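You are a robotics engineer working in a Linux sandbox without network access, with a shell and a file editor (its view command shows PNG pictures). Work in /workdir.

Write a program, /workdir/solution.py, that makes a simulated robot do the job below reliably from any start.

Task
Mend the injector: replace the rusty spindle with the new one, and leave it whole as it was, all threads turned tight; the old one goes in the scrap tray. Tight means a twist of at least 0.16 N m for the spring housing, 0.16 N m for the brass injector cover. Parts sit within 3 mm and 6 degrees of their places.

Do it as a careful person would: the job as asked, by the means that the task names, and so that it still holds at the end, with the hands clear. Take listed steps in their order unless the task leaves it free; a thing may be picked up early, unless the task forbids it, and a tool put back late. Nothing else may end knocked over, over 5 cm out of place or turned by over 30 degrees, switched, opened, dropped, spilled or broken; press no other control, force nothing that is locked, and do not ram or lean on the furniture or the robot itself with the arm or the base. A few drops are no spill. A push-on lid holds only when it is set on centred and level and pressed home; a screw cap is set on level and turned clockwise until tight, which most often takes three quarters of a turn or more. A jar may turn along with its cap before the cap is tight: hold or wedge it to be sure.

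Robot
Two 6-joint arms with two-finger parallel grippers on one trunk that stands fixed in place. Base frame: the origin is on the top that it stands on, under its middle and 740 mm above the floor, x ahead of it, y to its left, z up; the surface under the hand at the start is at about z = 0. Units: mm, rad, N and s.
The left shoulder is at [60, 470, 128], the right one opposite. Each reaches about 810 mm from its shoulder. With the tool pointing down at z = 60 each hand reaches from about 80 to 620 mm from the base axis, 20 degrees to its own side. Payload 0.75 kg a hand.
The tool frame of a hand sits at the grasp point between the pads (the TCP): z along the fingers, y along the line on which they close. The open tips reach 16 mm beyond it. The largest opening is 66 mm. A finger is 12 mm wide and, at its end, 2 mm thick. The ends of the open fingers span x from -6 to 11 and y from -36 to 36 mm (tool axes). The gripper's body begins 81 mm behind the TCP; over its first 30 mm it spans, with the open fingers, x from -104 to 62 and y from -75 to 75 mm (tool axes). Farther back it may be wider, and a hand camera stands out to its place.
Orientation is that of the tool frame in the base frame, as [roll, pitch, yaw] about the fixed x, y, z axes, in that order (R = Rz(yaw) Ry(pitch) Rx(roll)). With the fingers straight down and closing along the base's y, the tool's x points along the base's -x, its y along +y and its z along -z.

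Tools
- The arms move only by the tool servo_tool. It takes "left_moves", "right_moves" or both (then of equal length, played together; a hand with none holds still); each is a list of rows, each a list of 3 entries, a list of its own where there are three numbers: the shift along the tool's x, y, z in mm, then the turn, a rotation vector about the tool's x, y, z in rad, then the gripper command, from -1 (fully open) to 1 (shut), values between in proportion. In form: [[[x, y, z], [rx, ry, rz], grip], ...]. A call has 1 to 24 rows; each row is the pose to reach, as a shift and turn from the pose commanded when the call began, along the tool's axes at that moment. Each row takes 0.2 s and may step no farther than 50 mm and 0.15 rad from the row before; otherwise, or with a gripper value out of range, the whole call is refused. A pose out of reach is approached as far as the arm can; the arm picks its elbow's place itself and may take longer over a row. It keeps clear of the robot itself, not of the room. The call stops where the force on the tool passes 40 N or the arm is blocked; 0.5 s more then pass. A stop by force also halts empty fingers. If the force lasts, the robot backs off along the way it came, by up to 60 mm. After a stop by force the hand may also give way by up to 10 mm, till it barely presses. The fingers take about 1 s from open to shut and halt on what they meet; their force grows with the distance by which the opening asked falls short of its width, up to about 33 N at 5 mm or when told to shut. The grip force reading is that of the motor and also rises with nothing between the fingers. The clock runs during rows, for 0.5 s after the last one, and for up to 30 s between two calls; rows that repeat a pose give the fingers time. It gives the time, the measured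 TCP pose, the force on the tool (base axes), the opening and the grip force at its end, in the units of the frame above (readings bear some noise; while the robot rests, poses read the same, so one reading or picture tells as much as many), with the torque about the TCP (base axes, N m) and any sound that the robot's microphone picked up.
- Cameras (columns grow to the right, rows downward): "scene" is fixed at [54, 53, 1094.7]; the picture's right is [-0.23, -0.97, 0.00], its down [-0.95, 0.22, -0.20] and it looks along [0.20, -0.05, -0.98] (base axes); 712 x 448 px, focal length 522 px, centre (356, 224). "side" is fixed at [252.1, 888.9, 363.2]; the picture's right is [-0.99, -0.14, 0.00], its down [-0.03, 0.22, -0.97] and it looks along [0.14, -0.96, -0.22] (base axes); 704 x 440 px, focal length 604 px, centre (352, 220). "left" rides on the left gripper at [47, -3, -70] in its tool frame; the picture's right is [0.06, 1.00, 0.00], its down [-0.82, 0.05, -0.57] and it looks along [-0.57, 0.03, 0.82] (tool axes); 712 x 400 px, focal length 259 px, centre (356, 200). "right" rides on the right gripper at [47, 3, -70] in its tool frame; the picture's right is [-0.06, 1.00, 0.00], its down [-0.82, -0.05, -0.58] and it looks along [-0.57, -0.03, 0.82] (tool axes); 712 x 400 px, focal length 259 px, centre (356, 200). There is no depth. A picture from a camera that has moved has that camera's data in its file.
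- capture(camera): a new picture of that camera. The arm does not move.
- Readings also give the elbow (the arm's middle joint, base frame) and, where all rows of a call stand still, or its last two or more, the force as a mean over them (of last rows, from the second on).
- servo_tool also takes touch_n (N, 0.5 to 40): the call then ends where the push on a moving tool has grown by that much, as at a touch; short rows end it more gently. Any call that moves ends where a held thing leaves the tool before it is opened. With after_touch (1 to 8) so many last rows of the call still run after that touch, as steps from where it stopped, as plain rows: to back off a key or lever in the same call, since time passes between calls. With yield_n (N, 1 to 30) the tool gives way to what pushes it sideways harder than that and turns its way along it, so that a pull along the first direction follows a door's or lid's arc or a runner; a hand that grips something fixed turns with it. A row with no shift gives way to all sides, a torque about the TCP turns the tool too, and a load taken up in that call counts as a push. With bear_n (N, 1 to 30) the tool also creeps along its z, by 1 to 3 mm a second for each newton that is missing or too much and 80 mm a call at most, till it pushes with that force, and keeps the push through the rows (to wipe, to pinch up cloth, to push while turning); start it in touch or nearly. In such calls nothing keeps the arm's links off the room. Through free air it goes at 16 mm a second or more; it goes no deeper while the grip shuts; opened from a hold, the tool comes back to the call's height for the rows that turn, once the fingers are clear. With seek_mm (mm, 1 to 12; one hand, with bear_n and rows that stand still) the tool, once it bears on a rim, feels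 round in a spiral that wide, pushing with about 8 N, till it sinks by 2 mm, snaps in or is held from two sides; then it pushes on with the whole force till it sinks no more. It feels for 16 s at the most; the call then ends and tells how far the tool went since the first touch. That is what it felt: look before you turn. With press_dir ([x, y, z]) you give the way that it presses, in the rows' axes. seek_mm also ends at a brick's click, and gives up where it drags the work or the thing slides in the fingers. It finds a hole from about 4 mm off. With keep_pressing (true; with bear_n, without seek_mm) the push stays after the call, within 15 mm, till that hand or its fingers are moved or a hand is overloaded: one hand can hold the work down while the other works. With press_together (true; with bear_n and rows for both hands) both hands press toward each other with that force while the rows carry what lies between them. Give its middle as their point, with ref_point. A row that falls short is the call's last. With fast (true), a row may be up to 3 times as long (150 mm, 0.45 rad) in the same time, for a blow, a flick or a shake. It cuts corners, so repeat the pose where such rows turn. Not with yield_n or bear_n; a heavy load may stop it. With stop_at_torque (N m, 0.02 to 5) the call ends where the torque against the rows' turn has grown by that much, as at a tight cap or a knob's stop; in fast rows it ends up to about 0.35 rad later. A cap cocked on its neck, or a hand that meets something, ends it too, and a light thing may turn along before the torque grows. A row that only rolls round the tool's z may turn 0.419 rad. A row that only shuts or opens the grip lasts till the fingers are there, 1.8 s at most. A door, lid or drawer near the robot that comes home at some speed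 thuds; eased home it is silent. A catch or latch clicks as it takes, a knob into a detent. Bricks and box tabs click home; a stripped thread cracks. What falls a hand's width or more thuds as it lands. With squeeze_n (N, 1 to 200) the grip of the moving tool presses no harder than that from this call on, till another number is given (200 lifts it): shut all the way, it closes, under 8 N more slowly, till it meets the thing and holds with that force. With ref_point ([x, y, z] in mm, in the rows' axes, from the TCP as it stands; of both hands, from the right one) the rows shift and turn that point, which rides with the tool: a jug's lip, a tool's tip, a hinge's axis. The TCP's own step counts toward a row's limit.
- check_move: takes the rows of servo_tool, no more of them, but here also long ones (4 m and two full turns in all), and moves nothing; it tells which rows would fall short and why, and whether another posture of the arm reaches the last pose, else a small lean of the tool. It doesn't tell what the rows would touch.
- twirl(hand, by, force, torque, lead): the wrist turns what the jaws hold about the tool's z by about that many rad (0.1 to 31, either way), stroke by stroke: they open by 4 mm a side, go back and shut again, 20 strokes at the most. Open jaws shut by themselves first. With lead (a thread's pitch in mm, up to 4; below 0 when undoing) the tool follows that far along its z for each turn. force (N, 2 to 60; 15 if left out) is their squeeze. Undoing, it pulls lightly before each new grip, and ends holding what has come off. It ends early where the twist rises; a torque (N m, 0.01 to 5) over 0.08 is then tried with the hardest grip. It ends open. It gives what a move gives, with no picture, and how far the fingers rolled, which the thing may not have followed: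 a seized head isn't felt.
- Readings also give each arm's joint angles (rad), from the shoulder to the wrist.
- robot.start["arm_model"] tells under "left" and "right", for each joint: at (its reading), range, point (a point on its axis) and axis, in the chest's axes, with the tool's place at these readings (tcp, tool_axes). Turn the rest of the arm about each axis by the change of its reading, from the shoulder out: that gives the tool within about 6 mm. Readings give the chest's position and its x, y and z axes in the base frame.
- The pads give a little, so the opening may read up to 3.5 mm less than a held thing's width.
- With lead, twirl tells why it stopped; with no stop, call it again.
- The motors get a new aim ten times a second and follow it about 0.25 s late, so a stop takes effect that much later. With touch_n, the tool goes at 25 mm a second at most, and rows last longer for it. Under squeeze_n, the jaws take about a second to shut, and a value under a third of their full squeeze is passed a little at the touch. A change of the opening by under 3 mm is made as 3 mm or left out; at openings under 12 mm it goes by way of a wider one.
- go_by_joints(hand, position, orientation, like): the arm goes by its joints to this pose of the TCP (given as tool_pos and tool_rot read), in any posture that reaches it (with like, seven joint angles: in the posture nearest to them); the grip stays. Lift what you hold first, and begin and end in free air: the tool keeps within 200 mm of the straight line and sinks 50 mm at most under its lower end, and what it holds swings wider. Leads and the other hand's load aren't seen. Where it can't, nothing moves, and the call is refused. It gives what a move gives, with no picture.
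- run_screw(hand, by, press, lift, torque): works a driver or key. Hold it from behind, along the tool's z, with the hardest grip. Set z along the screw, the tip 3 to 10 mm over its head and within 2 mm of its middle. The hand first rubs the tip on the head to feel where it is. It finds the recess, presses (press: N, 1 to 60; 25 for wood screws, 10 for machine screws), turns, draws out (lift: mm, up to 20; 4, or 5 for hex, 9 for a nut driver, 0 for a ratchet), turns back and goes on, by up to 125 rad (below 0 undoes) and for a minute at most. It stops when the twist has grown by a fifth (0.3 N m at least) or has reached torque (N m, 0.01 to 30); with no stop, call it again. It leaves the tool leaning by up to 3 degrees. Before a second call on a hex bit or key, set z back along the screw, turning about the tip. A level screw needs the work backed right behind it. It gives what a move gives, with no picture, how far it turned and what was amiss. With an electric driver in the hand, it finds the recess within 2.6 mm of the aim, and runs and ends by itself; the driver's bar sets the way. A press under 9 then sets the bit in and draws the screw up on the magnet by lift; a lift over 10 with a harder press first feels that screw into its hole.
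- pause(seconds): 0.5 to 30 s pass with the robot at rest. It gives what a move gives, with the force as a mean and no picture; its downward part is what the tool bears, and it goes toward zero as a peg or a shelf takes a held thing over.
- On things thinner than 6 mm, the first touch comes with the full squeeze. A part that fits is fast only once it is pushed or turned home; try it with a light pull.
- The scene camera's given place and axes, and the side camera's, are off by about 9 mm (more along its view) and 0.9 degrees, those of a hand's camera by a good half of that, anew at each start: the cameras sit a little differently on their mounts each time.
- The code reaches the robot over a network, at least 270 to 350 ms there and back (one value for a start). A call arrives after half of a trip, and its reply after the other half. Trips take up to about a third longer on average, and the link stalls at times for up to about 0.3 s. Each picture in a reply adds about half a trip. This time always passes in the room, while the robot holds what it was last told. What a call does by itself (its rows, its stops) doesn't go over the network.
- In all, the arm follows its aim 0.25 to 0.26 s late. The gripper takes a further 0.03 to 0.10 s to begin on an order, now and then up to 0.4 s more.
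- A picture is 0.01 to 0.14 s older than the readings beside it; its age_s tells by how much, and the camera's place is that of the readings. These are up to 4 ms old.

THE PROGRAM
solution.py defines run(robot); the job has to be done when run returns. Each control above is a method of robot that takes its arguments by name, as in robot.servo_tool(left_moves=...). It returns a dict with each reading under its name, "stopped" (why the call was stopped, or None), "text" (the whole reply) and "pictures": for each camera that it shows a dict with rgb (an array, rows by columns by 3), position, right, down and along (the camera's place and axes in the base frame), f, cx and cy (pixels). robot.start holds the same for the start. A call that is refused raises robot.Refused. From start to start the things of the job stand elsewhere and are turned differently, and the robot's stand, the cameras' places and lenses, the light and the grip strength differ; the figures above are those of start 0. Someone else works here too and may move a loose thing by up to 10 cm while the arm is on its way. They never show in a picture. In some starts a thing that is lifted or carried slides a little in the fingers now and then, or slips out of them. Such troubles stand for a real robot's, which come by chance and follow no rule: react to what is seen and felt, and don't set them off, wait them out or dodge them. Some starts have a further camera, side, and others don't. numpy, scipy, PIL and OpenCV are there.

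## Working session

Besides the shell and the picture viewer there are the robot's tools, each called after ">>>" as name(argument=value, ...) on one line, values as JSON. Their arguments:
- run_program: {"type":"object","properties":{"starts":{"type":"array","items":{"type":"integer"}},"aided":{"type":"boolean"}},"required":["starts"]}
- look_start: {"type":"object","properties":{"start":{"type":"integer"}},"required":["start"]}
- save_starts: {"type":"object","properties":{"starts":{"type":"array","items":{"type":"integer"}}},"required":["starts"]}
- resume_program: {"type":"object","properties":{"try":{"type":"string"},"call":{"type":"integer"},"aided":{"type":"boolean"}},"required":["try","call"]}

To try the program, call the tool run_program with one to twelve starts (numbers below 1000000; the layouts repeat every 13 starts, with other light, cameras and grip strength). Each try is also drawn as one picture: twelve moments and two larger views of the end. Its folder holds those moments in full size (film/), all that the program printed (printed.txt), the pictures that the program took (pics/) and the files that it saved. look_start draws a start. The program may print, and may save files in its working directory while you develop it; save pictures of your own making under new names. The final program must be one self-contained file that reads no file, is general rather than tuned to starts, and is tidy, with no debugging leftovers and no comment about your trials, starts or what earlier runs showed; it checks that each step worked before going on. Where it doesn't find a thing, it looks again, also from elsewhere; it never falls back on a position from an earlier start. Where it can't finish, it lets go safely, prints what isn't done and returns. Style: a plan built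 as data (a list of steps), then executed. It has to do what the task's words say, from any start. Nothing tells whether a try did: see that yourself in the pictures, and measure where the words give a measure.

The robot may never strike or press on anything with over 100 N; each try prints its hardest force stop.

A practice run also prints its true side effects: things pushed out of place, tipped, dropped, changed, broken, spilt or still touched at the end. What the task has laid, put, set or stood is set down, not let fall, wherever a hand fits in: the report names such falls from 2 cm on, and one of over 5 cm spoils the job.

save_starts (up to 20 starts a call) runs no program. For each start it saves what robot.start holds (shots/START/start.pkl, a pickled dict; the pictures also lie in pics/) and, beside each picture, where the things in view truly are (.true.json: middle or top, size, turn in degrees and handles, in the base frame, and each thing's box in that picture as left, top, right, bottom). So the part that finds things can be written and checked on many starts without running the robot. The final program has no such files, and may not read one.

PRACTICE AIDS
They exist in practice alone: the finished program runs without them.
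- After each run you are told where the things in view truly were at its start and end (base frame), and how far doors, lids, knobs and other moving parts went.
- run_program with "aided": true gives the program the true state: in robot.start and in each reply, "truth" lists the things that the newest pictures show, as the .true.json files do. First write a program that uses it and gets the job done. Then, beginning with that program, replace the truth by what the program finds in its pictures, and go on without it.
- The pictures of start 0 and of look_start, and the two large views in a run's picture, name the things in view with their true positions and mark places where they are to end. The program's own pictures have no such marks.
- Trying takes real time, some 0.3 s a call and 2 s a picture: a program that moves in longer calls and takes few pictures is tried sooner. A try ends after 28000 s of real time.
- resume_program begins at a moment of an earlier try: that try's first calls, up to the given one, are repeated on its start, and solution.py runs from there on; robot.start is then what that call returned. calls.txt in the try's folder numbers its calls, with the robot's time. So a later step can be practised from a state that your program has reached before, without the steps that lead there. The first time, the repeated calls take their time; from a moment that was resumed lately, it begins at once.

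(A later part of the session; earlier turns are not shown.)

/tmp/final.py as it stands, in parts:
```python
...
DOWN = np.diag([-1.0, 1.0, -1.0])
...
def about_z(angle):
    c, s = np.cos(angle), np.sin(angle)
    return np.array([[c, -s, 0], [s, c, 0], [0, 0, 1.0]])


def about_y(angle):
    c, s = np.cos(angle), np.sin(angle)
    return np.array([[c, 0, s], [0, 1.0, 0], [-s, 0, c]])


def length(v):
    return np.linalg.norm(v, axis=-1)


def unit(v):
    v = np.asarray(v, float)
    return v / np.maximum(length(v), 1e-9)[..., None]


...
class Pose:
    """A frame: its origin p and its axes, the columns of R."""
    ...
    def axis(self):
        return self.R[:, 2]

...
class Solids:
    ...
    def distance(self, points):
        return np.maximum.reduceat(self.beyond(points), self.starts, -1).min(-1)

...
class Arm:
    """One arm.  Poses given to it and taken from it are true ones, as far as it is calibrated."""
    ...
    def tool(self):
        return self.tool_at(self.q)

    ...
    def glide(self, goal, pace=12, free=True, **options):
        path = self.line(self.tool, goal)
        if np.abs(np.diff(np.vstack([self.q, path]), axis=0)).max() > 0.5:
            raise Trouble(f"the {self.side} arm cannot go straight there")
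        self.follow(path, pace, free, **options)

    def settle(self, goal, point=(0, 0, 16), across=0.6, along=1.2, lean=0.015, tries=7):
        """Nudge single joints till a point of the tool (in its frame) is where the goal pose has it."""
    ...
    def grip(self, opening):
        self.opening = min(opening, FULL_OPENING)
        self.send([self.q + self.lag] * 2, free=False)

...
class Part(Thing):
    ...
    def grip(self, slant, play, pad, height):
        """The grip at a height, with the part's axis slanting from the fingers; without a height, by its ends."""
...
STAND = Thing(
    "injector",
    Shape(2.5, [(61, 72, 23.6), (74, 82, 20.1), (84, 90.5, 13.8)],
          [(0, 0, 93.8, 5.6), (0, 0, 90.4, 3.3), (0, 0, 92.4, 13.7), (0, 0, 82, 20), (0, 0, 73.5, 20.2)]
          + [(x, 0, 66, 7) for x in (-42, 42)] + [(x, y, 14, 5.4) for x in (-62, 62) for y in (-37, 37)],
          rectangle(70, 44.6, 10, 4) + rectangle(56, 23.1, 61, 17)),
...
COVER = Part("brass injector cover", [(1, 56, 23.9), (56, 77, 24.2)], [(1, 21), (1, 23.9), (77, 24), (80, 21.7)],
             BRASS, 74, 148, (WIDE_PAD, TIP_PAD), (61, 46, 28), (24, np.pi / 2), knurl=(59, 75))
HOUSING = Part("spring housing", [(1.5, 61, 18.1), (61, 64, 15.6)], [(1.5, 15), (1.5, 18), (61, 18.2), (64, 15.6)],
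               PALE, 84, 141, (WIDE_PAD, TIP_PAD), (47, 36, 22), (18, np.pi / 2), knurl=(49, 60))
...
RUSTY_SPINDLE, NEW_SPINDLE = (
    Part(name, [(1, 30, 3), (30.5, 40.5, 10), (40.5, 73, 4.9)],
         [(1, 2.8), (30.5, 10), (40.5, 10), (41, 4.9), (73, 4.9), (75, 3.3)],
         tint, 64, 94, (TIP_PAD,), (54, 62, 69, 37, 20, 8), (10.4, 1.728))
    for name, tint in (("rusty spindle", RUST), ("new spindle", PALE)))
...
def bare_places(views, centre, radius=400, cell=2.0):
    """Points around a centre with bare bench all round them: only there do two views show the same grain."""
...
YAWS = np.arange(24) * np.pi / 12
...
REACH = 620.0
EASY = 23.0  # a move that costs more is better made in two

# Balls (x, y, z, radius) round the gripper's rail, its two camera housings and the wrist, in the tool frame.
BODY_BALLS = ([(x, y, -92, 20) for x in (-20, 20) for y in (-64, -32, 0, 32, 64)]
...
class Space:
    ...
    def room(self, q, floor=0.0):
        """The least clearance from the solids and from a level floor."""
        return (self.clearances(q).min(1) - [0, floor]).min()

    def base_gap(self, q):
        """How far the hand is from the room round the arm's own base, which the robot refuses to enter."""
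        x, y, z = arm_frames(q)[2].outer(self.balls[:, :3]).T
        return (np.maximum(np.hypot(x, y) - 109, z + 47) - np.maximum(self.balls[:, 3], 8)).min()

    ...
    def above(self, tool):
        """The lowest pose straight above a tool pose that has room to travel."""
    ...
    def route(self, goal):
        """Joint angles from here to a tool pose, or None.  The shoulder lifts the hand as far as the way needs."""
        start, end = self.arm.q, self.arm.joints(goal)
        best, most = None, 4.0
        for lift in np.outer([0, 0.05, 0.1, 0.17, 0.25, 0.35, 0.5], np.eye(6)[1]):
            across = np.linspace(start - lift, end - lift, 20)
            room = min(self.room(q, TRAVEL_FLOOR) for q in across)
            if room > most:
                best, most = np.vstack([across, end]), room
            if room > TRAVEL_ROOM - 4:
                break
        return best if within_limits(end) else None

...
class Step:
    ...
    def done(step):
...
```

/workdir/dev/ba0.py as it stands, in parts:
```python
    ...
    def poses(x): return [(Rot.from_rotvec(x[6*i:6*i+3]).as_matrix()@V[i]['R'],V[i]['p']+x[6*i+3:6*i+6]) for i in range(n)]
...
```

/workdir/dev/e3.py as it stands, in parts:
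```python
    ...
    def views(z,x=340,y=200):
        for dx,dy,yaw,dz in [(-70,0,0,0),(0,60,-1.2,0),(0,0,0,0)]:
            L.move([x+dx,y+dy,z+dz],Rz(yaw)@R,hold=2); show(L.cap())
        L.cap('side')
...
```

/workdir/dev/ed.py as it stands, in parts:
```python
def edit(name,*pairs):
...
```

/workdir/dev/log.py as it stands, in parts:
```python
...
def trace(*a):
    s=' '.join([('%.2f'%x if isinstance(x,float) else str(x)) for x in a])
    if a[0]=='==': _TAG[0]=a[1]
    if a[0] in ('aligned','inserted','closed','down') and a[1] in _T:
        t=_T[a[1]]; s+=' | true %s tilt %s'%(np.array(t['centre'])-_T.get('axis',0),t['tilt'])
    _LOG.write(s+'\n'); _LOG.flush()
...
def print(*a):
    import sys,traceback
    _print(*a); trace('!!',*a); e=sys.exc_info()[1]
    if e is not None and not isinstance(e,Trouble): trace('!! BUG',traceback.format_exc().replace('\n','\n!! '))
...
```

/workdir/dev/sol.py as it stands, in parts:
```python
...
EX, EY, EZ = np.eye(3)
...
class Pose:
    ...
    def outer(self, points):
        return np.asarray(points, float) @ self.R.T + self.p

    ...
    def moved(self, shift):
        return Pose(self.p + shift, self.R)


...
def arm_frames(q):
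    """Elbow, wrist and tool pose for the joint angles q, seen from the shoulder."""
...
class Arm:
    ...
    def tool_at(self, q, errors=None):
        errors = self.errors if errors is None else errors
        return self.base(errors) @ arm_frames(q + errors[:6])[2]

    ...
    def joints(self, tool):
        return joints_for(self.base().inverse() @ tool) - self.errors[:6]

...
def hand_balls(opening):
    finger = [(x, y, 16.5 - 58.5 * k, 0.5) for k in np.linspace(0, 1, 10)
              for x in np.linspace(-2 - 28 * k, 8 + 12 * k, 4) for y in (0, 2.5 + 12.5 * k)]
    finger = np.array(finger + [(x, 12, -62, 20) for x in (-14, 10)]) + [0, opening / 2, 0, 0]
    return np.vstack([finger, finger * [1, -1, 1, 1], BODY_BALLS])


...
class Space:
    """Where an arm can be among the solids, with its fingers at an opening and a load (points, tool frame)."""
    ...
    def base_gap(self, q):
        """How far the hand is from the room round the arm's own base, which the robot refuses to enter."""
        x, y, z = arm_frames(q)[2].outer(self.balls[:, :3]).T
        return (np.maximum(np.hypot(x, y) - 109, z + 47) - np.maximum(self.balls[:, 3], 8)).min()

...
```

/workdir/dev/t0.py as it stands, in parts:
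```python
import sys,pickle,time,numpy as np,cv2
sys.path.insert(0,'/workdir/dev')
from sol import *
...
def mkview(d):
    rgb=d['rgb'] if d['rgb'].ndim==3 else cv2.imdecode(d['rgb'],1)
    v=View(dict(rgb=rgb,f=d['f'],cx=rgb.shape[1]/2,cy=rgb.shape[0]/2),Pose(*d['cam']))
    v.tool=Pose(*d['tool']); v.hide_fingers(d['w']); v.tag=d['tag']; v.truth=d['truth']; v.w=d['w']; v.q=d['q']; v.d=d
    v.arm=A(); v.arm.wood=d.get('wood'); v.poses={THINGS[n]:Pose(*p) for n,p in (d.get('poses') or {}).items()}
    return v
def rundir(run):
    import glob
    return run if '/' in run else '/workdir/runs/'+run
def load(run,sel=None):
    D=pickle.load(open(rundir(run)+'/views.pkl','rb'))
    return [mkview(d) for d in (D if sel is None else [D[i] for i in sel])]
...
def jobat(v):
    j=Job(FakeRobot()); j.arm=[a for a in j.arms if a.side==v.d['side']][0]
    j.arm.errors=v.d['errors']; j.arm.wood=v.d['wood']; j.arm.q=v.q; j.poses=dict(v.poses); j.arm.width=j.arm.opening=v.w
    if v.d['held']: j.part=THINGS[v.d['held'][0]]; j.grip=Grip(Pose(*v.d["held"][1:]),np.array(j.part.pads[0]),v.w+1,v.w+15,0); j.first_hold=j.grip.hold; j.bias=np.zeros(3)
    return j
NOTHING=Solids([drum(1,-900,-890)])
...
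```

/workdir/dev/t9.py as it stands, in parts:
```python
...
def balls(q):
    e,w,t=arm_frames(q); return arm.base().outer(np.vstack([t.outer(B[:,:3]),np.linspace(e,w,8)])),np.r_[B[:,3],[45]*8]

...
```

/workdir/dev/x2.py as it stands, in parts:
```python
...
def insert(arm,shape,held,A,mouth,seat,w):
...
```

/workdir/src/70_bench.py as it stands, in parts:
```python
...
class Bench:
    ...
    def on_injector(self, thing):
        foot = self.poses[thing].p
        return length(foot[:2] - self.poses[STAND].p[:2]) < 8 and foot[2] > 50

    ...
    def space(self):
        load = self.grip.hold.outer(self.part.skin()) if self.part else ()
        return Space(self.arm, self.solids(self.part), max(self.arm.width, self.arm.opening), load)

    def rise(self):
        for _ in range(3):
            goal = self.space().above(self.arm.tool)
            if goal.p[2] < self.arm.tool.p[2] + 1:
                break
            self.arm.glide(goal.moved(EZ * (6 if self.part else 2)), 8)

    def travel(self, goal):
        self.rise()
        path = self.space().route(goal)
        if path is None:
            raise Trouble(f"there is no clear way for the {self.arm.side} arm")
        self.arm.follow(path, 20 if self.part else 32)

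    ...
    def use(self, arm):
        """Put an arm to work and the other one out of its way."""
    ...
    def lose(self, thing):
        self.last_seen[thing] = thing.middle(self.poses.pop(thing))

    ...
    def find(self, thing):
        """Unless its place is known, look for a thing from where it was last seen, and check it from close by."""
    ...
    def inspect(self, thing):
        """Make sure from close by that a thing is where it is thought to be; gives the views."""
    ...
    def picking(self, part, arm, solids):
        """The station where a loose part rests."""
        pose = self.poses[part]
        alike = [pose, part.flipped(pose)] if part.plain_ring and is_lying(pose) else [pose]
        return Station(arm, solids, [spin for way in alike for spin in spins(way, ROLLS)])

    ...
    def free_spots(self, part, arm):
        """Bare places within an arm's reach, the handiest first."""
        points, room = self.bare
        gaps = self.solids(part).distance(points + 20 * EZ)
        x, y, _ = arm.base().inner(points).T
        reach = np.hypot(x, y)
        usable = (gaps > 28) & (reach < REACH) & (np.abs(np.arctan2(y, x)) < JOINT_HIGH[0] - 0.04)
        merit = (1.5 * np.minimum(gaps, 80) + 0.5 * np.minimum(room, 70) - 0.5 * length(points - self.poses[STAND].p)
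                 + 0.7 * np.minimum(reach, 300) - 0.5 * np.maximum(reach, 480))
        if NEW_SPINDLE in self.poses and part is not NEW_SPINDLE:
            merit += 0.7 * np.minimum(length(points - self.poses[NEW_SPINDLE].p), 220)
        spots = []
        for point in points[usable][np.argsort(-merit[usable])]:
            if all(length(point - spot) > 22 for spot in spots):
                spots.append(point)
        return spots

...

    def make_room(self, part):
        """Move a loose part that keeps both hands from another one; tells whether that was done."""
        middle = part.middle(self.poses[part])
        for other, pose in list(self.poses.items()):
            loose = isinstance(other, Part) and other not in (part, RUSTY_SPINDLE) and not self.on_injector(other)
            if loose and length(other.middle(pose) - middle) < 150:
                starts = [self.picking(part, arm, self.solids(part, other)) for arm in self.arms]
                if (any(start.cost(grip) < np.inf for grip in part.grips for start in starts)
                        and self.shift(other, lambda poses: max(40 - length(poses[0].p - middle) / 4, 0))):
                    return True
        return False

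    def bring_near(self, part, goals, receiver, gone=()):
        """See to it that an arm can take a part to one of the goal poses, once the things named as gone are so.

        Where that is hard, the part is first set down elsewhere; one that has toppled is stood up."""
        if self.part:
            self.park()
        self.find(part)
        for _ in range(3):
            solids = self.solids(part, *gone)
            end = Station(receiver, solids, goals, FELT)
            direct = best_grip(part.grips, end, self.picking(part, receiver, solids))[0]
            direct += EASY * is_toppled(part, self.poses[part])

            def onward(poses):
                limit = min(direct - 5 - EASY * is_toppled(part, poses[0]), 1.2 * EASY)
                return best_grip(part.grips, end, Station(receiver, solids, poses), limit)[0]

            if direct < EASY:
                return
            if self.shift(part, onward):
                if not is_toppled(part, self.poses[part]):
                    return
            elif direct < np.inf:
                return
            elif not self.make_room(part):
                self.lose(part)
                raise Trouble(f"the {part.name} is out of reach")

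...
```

View /workdir/m0.png

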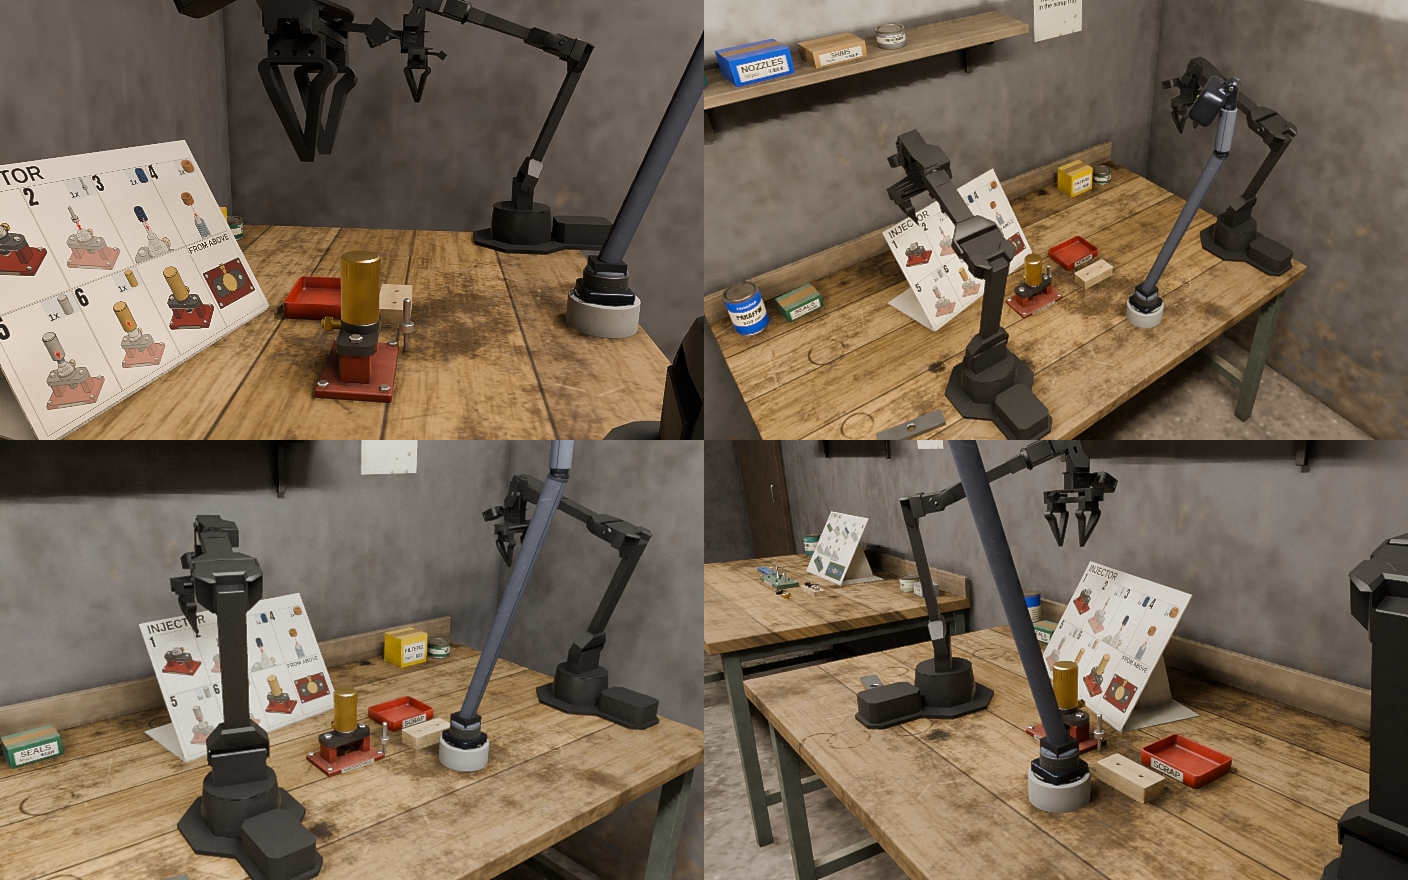

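```bash
cd /workdir/dev; cat > /tmp/q.py <<'EOF'
import sys; sys.path.insert(0,'/workdir/dev')
from t0 import *
v=load('041_start122',[377])[0]; j=jobat(v); a=j.arm; print(a.errors[:6]*1000,a.errors[12:])
def rep(q,w):
    B=hand_balls(w); t=arm_frames(q+a.errors[:6])[2]; c=t.outer(B[:,:3]); d=np.maximum(np.hypot(c[:,0],c[:,1])-109,c[:,2]+47)-B[:,3]
    k=d.argmin(); print('nominal gap',Space(a,NOTHING,w).base_gap(q).round(),'true',d[k].round(),B[k],(c[k]+[0,0,128]).round(), 'tips',[(c[i]+[0,0,128]).round() for i in (0,6,82,88)])
for g,zs in (([-1.13,-0.03,2.59,0.6,1.23,-2.01],[61.5]),([-1.2,0.11,2.47,0.49,1.36,-1.91],[50,70]),([-1.22,0.12,2.48,0.48,1.35,1.22],[50,70])):
    T=a.tool_at(np.array(g))
    for z in zs: rep(a.joints(T.moved(EZ*(z-T.p[2]))),v.w)
rep(v.q,v.w)
EOF
python3 /tmp/q.py; grep -a "~reply\|~force" ../runs/041_start122/log.txt | grep -av "torque grew" | cut -c1-700 | sed -n '1p;10,24p'
```

```text
[  -0.01   -6.28   -8.15 -106.26  -31.45  -70.81] [0. 0. 0. 0.]
nominal gap 7.0 true 6.0 [ 16.    35.58 -22.5    0.5 ] [ 93. -69.  85.] tips [array([121., -45.,  60.]), array([113., -49.,  55.]), array([152., -79.,  41.]), array([145., -83.,  36.])]
nominal gap 10.0 true 7.0 [ 8.   27.25 16.5   0.5 ] [ 95. -68.  51.] tips [array([104., -66.,  54.]), array([ 96., -69.,  49.]), array([131., -97.,  26.]), array([ 123., -100.,   22.])]
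nominal gap 10.0 true 7.0 [ 8.   27.25 16.5   0.5 ] [ 94. -68.  71.] tips [array([104., -66.,  74.]), array([ 96., -69.,  69.]), array([131., -97.,  46.]), array([ 123., -100.,   42.])]
nominal gap 4.0 true 4.0 [ -8.22 -30.03   3.5    0.5 ] [ 86. -74.  61.] tips [array([123., -97.,  25.]), array([131., -94.,  29.]), array([ 96., -66.,  52.]), array([104., -63.,  57.])]
nominal gap 6.0 true 4.0 [ -8.22 -30.03   3.5    0.5 ] [ 86. -74.  81.] tips [array([123., -97.,  45.]), array([131., -94.,  49.]), array([ 96., -66.,  72.]), array([104., -63.,  77.])]
nominal gap 14.0 true 14.0 [ 17.33  36.97 -29.     0.5 ] [ 97. -77.  91.] tips [array([129., -51.,  62.]), array([122., -54.,  57.]), array([159., -85.,  44.]), array([152., -89.,  38.])]
   ~reply 389.60 stopped in row 7 (left hand): the force on the tool changed by as much as was asked; the commanded pose now lies on the row's line, as far along as the tool got ["stopped in row 7 (left hand): the force on the tool changed by as much as was asked; the commanded pose now lies on the row's line, as far along as the tool got"]
   ~force 2969.20 [16.2, -19.6, 24.5] [197.77 393.48  61.11]
   ~force 2970.30 [17.8, -20.5, 23.2] [197.77 393.48  61.11]
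   ~force 2971.30 [13.9, -17.2, 23.6] [197.77 393.39  60.91]
   ~force 2972.60 [13.9, -16.9, 23.2] [197.77 393.49  60.82]
   ~reply 3037.60 stopped in row 11 (left hand): the force on the tool passed its limit at 53 N (the readings are from after the stop) (hand on the robot's body); the commanded pose is now the measured one ['stops so far: 2, the hardest at 53 N', "stopped in row 11 (left hand): the force on the tool passed its limit at 53 N (the readings are from after the stop) (hand on the robot's body); the commanded pose is now the measured one"]
   ~reply 3103.80 stopped in row 11 (left hand): the force on the tool passed its limit at 48 N (the readings are from after the stop) (hand on the robot's body); the commanded pose is now the measured one ['stops so far: 3, the hardest at 53 N', "stopped in row 11 (left hand): the force on the tool passed its limit at 48 N (the readings are from after the stop) (hand on the robot's body); the commanded pose is now the measured one"]
   ~force 3177.10 [19.4, -13.5, 25.2] [198.45 393.92  62.  ]
   ~force 3178.20 [18.0, -13.7, 25.8] [198.23 394.1   61.88]
   ~force 3179.30 [17.9, -15.3, 25.7] [198.12 394.12  61.78]
   ~force 3180.60 [17.4, -15.9, 25.6] [198.12 394.13  61.69]
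   ~force 3181.70 [17.0, -16.4, 25.8] [198.01 394.14  61.59]
   ~force 3183.00 [18.2, -15.9, 26.1] [198.01 394.15  61.49]
   ~force 3184.10 [18.1, -15.5, 24.4] [198.11 393.94  61.59]
   ~force 3185.30 [17.8, -14.2, 24.5] [198.11 393.94  61.59]
   ~force 3186.60 [17.5, -14.7, 23.4] [198.11 393.95  61.49]
```

```bash
cd /workdir; cp -r src src_v7; cat > dev/e_tmp.py <<'EOF'
from ed import edit
edit('60_space.py',
"np.maximum(self.balls[:, 3], 8)).min()", "np.maximum(self.balls[:, 3], 20)).min()",
"""        for lift in np.outer([0, 0.05, 0.1, 0.17, 0.25, 0.35, 0.5], np.eye(6)[1]):
            across""",
"""        for lift in np.outer(np.linspace(0, 0.5, 11), np.eye(6)[1]):
            if any(self.room(q - lift) < min(self.room(q) - 2, 4) for q in (start, end)):
                break
            across""",
"""EASY = 23.0  # a move that costs more is better made in two
""",
"""EASY = 23.0  # a move that costs more is better made in two
PUSH = 90.0  # how far a wedged part is pushed
""")
edit('70_bench.py',
("    def make_room(self, part):", "    def bring_near("),
'''    def is_wedged(self, part, *gone):
        """Whether neither hand can well get at a loose part, even with some things gone."""
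        starts = [self.picking(part, arm, self.solids(part, *gone)) for arm in self.arms]
        return not any(grip.handicap + start.cost(grip) < 2 * EASY for start in starts for grip in part.grips)

    def make_room(self, part):
        """Move a loose part that keeps both hands from another one; tells whether that was done."""
        middle = part.middle(self.poses[part])
        for other, pose in list(self.poses.items()):
            loose = isinstance(other, Part) and other not in (part, RUSTY_SPINDLE) and not self.on_injector(other)
            if (loose and length(other.middle(pose) - middle) < 150 and not self.is_wedged(part, other)
                    and self.shift(other, lambda poses: max(40 - length(poses[0].p - middle) / 4, 0))):
                return True
        return False

    def pushes(self, part, arm):
        """The ways in which an arm's shut fingers can push a part to a free place: cost, first pose and shift."""
        pose, others, spots = self.poses[part], self.solids(part), np.array(self.free_spots(part, self.arms[0]))
        middle, skin = part.middle(pose), pose.outer(part.skin())
        before, after = Space(arm, self.solids(), 0), Space(arm, others, 0)
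        for way in map(heading, YAWS + np.arctan2(pose.axis[1], pose.axis[0])):
            gaps = [others.distance(skin + share * PUSH * way).min() for share in (0, 0.1, 0.3, 0.6, 1)]
            astray = length((spots - middle - PUSH * way)[:, :2]).min()
            if min(gaps) < min(gaps[0] - 2, 0) or astray > 50:
                continue
            behind = np.r_[middle[:2], 5] + way * ((skin - middle) @ way).min()
            for yaw, lean, run_up in itertools.product(YAWS[::2], (0, -0.45, 0.45), (10, 22)):
                R = about_z(yaw) @ about_y(lean) @ DOWN
                start, shift = Pose(behind - run_up * way - R @ arm.TIP, R), (run_up + PUSH) * way
                cost = before.cost(start)
                if cost < np.inf:
                    cost += sum(after.cost(start.moved(share * shift)) for share in (0.3, 0.6, 1)) / 3
                    yield cost + (astray - min(gaps[-1], 60)) / 4, start, shift

    def nudge(self, part):
        """Push a wedged part out into the open, if an arm can; tells whether that was done."""
        for arm in self.arms:
            cost, start, shift = min(self.pushes(part, arm), key=lambda push: push[0], default=(np.inf, None, None))
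            if cost < np.inf:
                trace("nudge", part.name, arm.side, cost, part.middle(self.poses[part]), self.poses[part].axis, shift, arm.joints(start))
                self.use(arm)
                self.inspect(part)
                self.aim = start
                self.travel(self.space().above(start))
                arm.grip(0)
                arm.glide(start.moved(10 * EZ), 8)
                arm.settle(start, across=2.0)
                arm.glide(start.moved(shift), 4, free=False, touch_n=20)
                arm.glide(arm.tool.moved(5 * EZ - 10 * unit(shift)), 4)
                self.lose(part)
                self.find(part)
                return True
        return False

''',
"""        Where that is hard, the part is first set down elsewhere; one that has toppled is stood up.\"\"\"""",
"""        Where that is hard, the part is first freed or set down elsewhere; one that has toppled is stood up.\"\"\"""",
"""        for _ in range(3):
            solids = self.solids(part, *gone)""",
"""        for _ in range(5):
            solids = self.solids(part, *gone)""",
"""            if self.shift(part, onward):
                if not""",
"""            if self.is_wedged(part) and (self.make_room(part) or self.nudge(part)):
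                continue
            if self.shift(part, onward):
                if not""",
"""            elif not self.make_room(part):
""",
"""            else:
""",
"usable = (gaps > 28) & (reach < REACH) &", "usable = (gaps > 28) & (reach > 180) & (reach < REACH) &")
EOF
cd dev && python3 e_tmp.py && ./build.sh log.py && python3 final.py /tmp/final.py; cat > t40.py <<'EOF'
from t0 import *
cv2.setNumThreads(1)
for run,i in (('039_start115',169),('041_start122',373),('041_start120',257)):
    D=pickle.load(open(rundir(run)+'/views.pkl','rb'))
    S=[mkview(d) for d in D if d['tag'].startswith('survey')]
    v=mkview(D[i]); j=jobat(v); j.bare=bare_places(S,j.poses[STAND].p)
    part={169:COVER,373:HOUSING,257:NEW_SPINDLE}[i]; t=time.time()
    print(run,part.middle(j.poses[part]),j.poses[part].axis,'wedged',j.is_wedged(part),time.time()-t); t=time.time()
    P=sorted(j.pushes(part,j.arm),key=lambda p:p[0]); print(len(P),time.time()-t)
    for c,s,sh in P[:4]: print('  ',round(c,1),s.outer(Arm.TIP),s.axis,sh,j.arm.joints(s))
EOF
python3 t40.py
```

```text
unused def run
1949 lines
039_start115 [183.72 402.35  24.33] [-0.66 -0.75  0.02] wedged True 1.546229362487793
42 0.4037461280822754
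   20.2 [207.56 450.63   5.  ] [-0.43  0.   -0.9 ] [-44.26 -89.67   0.  ] [-0.08 -0.02  2.47 -0.05  1.16 -0.04]
   22.2 [212.87 461.39   5.  ] [-0.38 -0.22 -0.9 ] [ -49.58 -100.43    0.  ] [ 0.17 -0.03  2.49 -0.19  1.14 -0.23]
   24.9 [207.56 450.63   5.  ] [-0.38 -0.22 -0.9 ] [-44.26 -89.67   0.  ] [ 0.13 -0.05  2.51 -0.21  1.13 -0.26]
   35.3 [196.96 468.76   5.  ] [-0.38 -0.22 -0.9 ] [ -21.89 -109.84    0.  ] [ 0.21 -0.07  2.54 -0.17  1.13 -0.2 ]
041_start122 [183.91 396.32  19.39] [-0.72 -0.69  0.06] wedged True 1.4632511138916016
4 0.21653962135314941
   inf [199.64 451.54   5.  ] [-0.22  0.38 -0.9 ] [ -30.7  -107.71    0.  ] [-0.48 -0.13  2.6   0.37  1.12 -2.68]
   inf [199.64 451.54   5.  ] [-0.38  0.22 -0.9 ] [ -30.7  -107.71    0.  ] [-0.28 -0.07  2.54  0.22  1.16 -2.9 ]
   inf [196.36 440.     5.  ] [-0.38  0.22 -0.9 ] [-27.41 -96.17   0.  ] [-0.34 -0.05  2.52  0.19  1.16  0.2 ]
   inf [199.64 451.54   5.  ] [-0.38  0.22 -0.9 ] [ -30.7  -107.71    0.  ] [-0.29 -0.05  2.52  0.22  1.16  0.24]
041_start120 [166.28 348.51  10.4 ] [ 0.78  0.61 -0.16] wedged False 0.14576148986816406
107 0.8100831508636475
   4.5 [120.06 312.62   5.  ] [ 0.  0. -1.] [88.45 68.71  0.  ] [-1.23 -0.33  2.69  0.13  0.8   1.38]
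   4.6 [120.06 312.62   5.  ] [ 0.  0. -1.] [88.45 68.71  0.  ] [-1.2  -0.33  2.69  0.13  0.8  -1.73]
   5.5 [120.06 312.62   5.  ] [ 0.  0. -1.] [88.45 68.71  0.  ] [-1.23 -0.32  2.69  0.13  0.8   0.86]
   7.1 [200.88 394.17   5.  ] [ 0.  0. -1.] [-67.65 -89.26   0.  ] [-0.52 -0.37  2.72  0.14  0.81  1.56]
```

```bash
cd /workdir; ls; ls src dev; wc -l src/*; cat dev/build.sh; cat dev/final.py
```

```text
dev
m0.png
m1.png
m2.png
pics
runs
shots
solution.py
src
src_v0
src_v1
src_v2
src_v3
src_v4
src_v5
src_v6
src_v7
start0
t1.py
t2.py
dev:
O9_0.pkl
O9_12.pkl
O9_13.pkl
O9_6.pkl
V3.pkl
V9_0.pkl
V9_12.pkl
V9_13.pkl
V9_6.pkl
an1.py
an2.py
ba0.py
ba1.py
build.sh
cyc.py
drop.py
drop2.py
drop3.py
drop4.py
e1.py
e2.py
e3.py
e4.py
e5.py
e_tmp.py
ed.py
final.py
fitk.py
fitk2.py
k0.py
kin.py
lib0.py
log.py
mc.py
mont.py
ov.py
ov2.py
probe2.pkl
probe3.py
shapes0.py
show.py
slips.py
sol.py
sum.sh
t0.py
t1.py
t10.py
t11.py
t12.py
t13.py
t14.py
t15.py
t16.py
t17.py
t2.py
t20.py
t21.py
t22.py
t23.py
t24.py
t25.py
t26.py
t27.py
t28.py
t29.py
t3.py
t30.py
t31.py
t32.py
t33.py
t34.py
t35.py
t36.py
t37.py
t38.py
t39.py
t4.py
t40.py
t5.py
t6.py
t7.py
t8.py
t9.py
x1.py
x2.py
x3.py
x4.py
x5.py
xh.py

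src:
05_dbg.txt
10_base.py
20_view.py
25_fit.py
30_arm.py
40_things.py
50_find.py
60_space.py
70_bench.py
80_job.py
    5 src/05_dbg.txt
  129 src/10_base.py
  159 src/20_view.py
  120 src/25_fit.py
  241 src/30_arm.py
  153 src/40_things.py
  149 src/50_find.py
  166 src/60_space.py
  532 src/70_bench.py
  320 src/80_job.py
 1974 total
#!/bin/bash
# usage: build.sh [dev files]
cd /workdir/src
{ cat 10_base.py 05_dbg.txt; for f in [2-9]*.py; do cat $f; done; } > /workdir/dev/sol.py
{ cat /workdir/dev/sol.py; for f in "$@"; do cat /workdir/dev/$f; done; } > /workdir/solution.py
python3 -c "import ast;ast.parse(open('/workdir/solution.py').read())"
import glob,re,ast,sys,collections
src=''.join(open(f).read()+'\n' for f in sorted(glob.glob('/workdir/src/*.py')))
src='\n'.join(l.rstrip() for l in src.split('\n') if not l.strip().startswith('trace('))
src=re.sub(r'\n{4,}','\n\n\n',src)
src=re.sub(r'\n+(# -{20,} .*)\n+(?=(def|class|@))',r'\n\n\n\1\n\n\n',src)
src=re.sub(r'\n+(# -{20,} .*)\n+(?=[A-Z#])',r'\n\n\n\1\n\n',src)
src=src.rstrip()+'\n'
out=sys.argv[1] if len(sys.argv)>1 else '/workdir/solution.py'
open(out,'w').write(src)
T=ast.parse(src)
for n,l in enumerate(src.split('\n'),1):
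    if len(l)>120: print('long',n,len(l),l.strip()[:60])
    if 'trace(' in l: print('trace',n)
loads=collections.Counter([n.id for n in ast.walk(T) if isinstance(n,ast.Name) and isinstance(n.ctx,ast.Load)]+[n.attr for n in ast.walk(T) if isinstance(n,ast.Attribute) and isinstance(n.ctx,ast.Load)])
for n in ast.walk(T):
    if isinstance(n,(ast.FunctionDef,ast.ClassDef)) and not loads[n.name] and not n.name.startswith('__'): print('unused def',n.name)
    if isinstance(n,ast.Attribute) and isinstance(n.ctx,ast.Store) and not loads[n.attr]: print('unused attr',n.attr,n.lineno)
    if isinstance(n,ast.Name) and isinstance(n.ctx,ast.Store) and not loads[n.id] and n.id!='_': print('unused name',n.id,n.lineno)
    if isinstance(n,(ast.Import,ast.ImportFrom)):
        for a in n.names:
            if not loads[a.asname or a.name]: print('unused import',a.name)
    if isinstance(n,ast.FunctionDef):
        L={m.id for m in ast.walk(n) if isinstance(m,ast.Name) and isinstance(m.ctx,ast.Load)}
        for m in ast.walk(n):
            if isinstance(m,ast.Name) and isinstance(m.ctx,ast.Store) and m.id not in L and m.id!='_': print('unused local',n.name,m.id,m.lineno)
        for a in n.args.args:
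            if a.arg not in L and a.arg!='self': print('unused arg',n.name,a.arg)
print(len(src.split('\n')),'lines')
```

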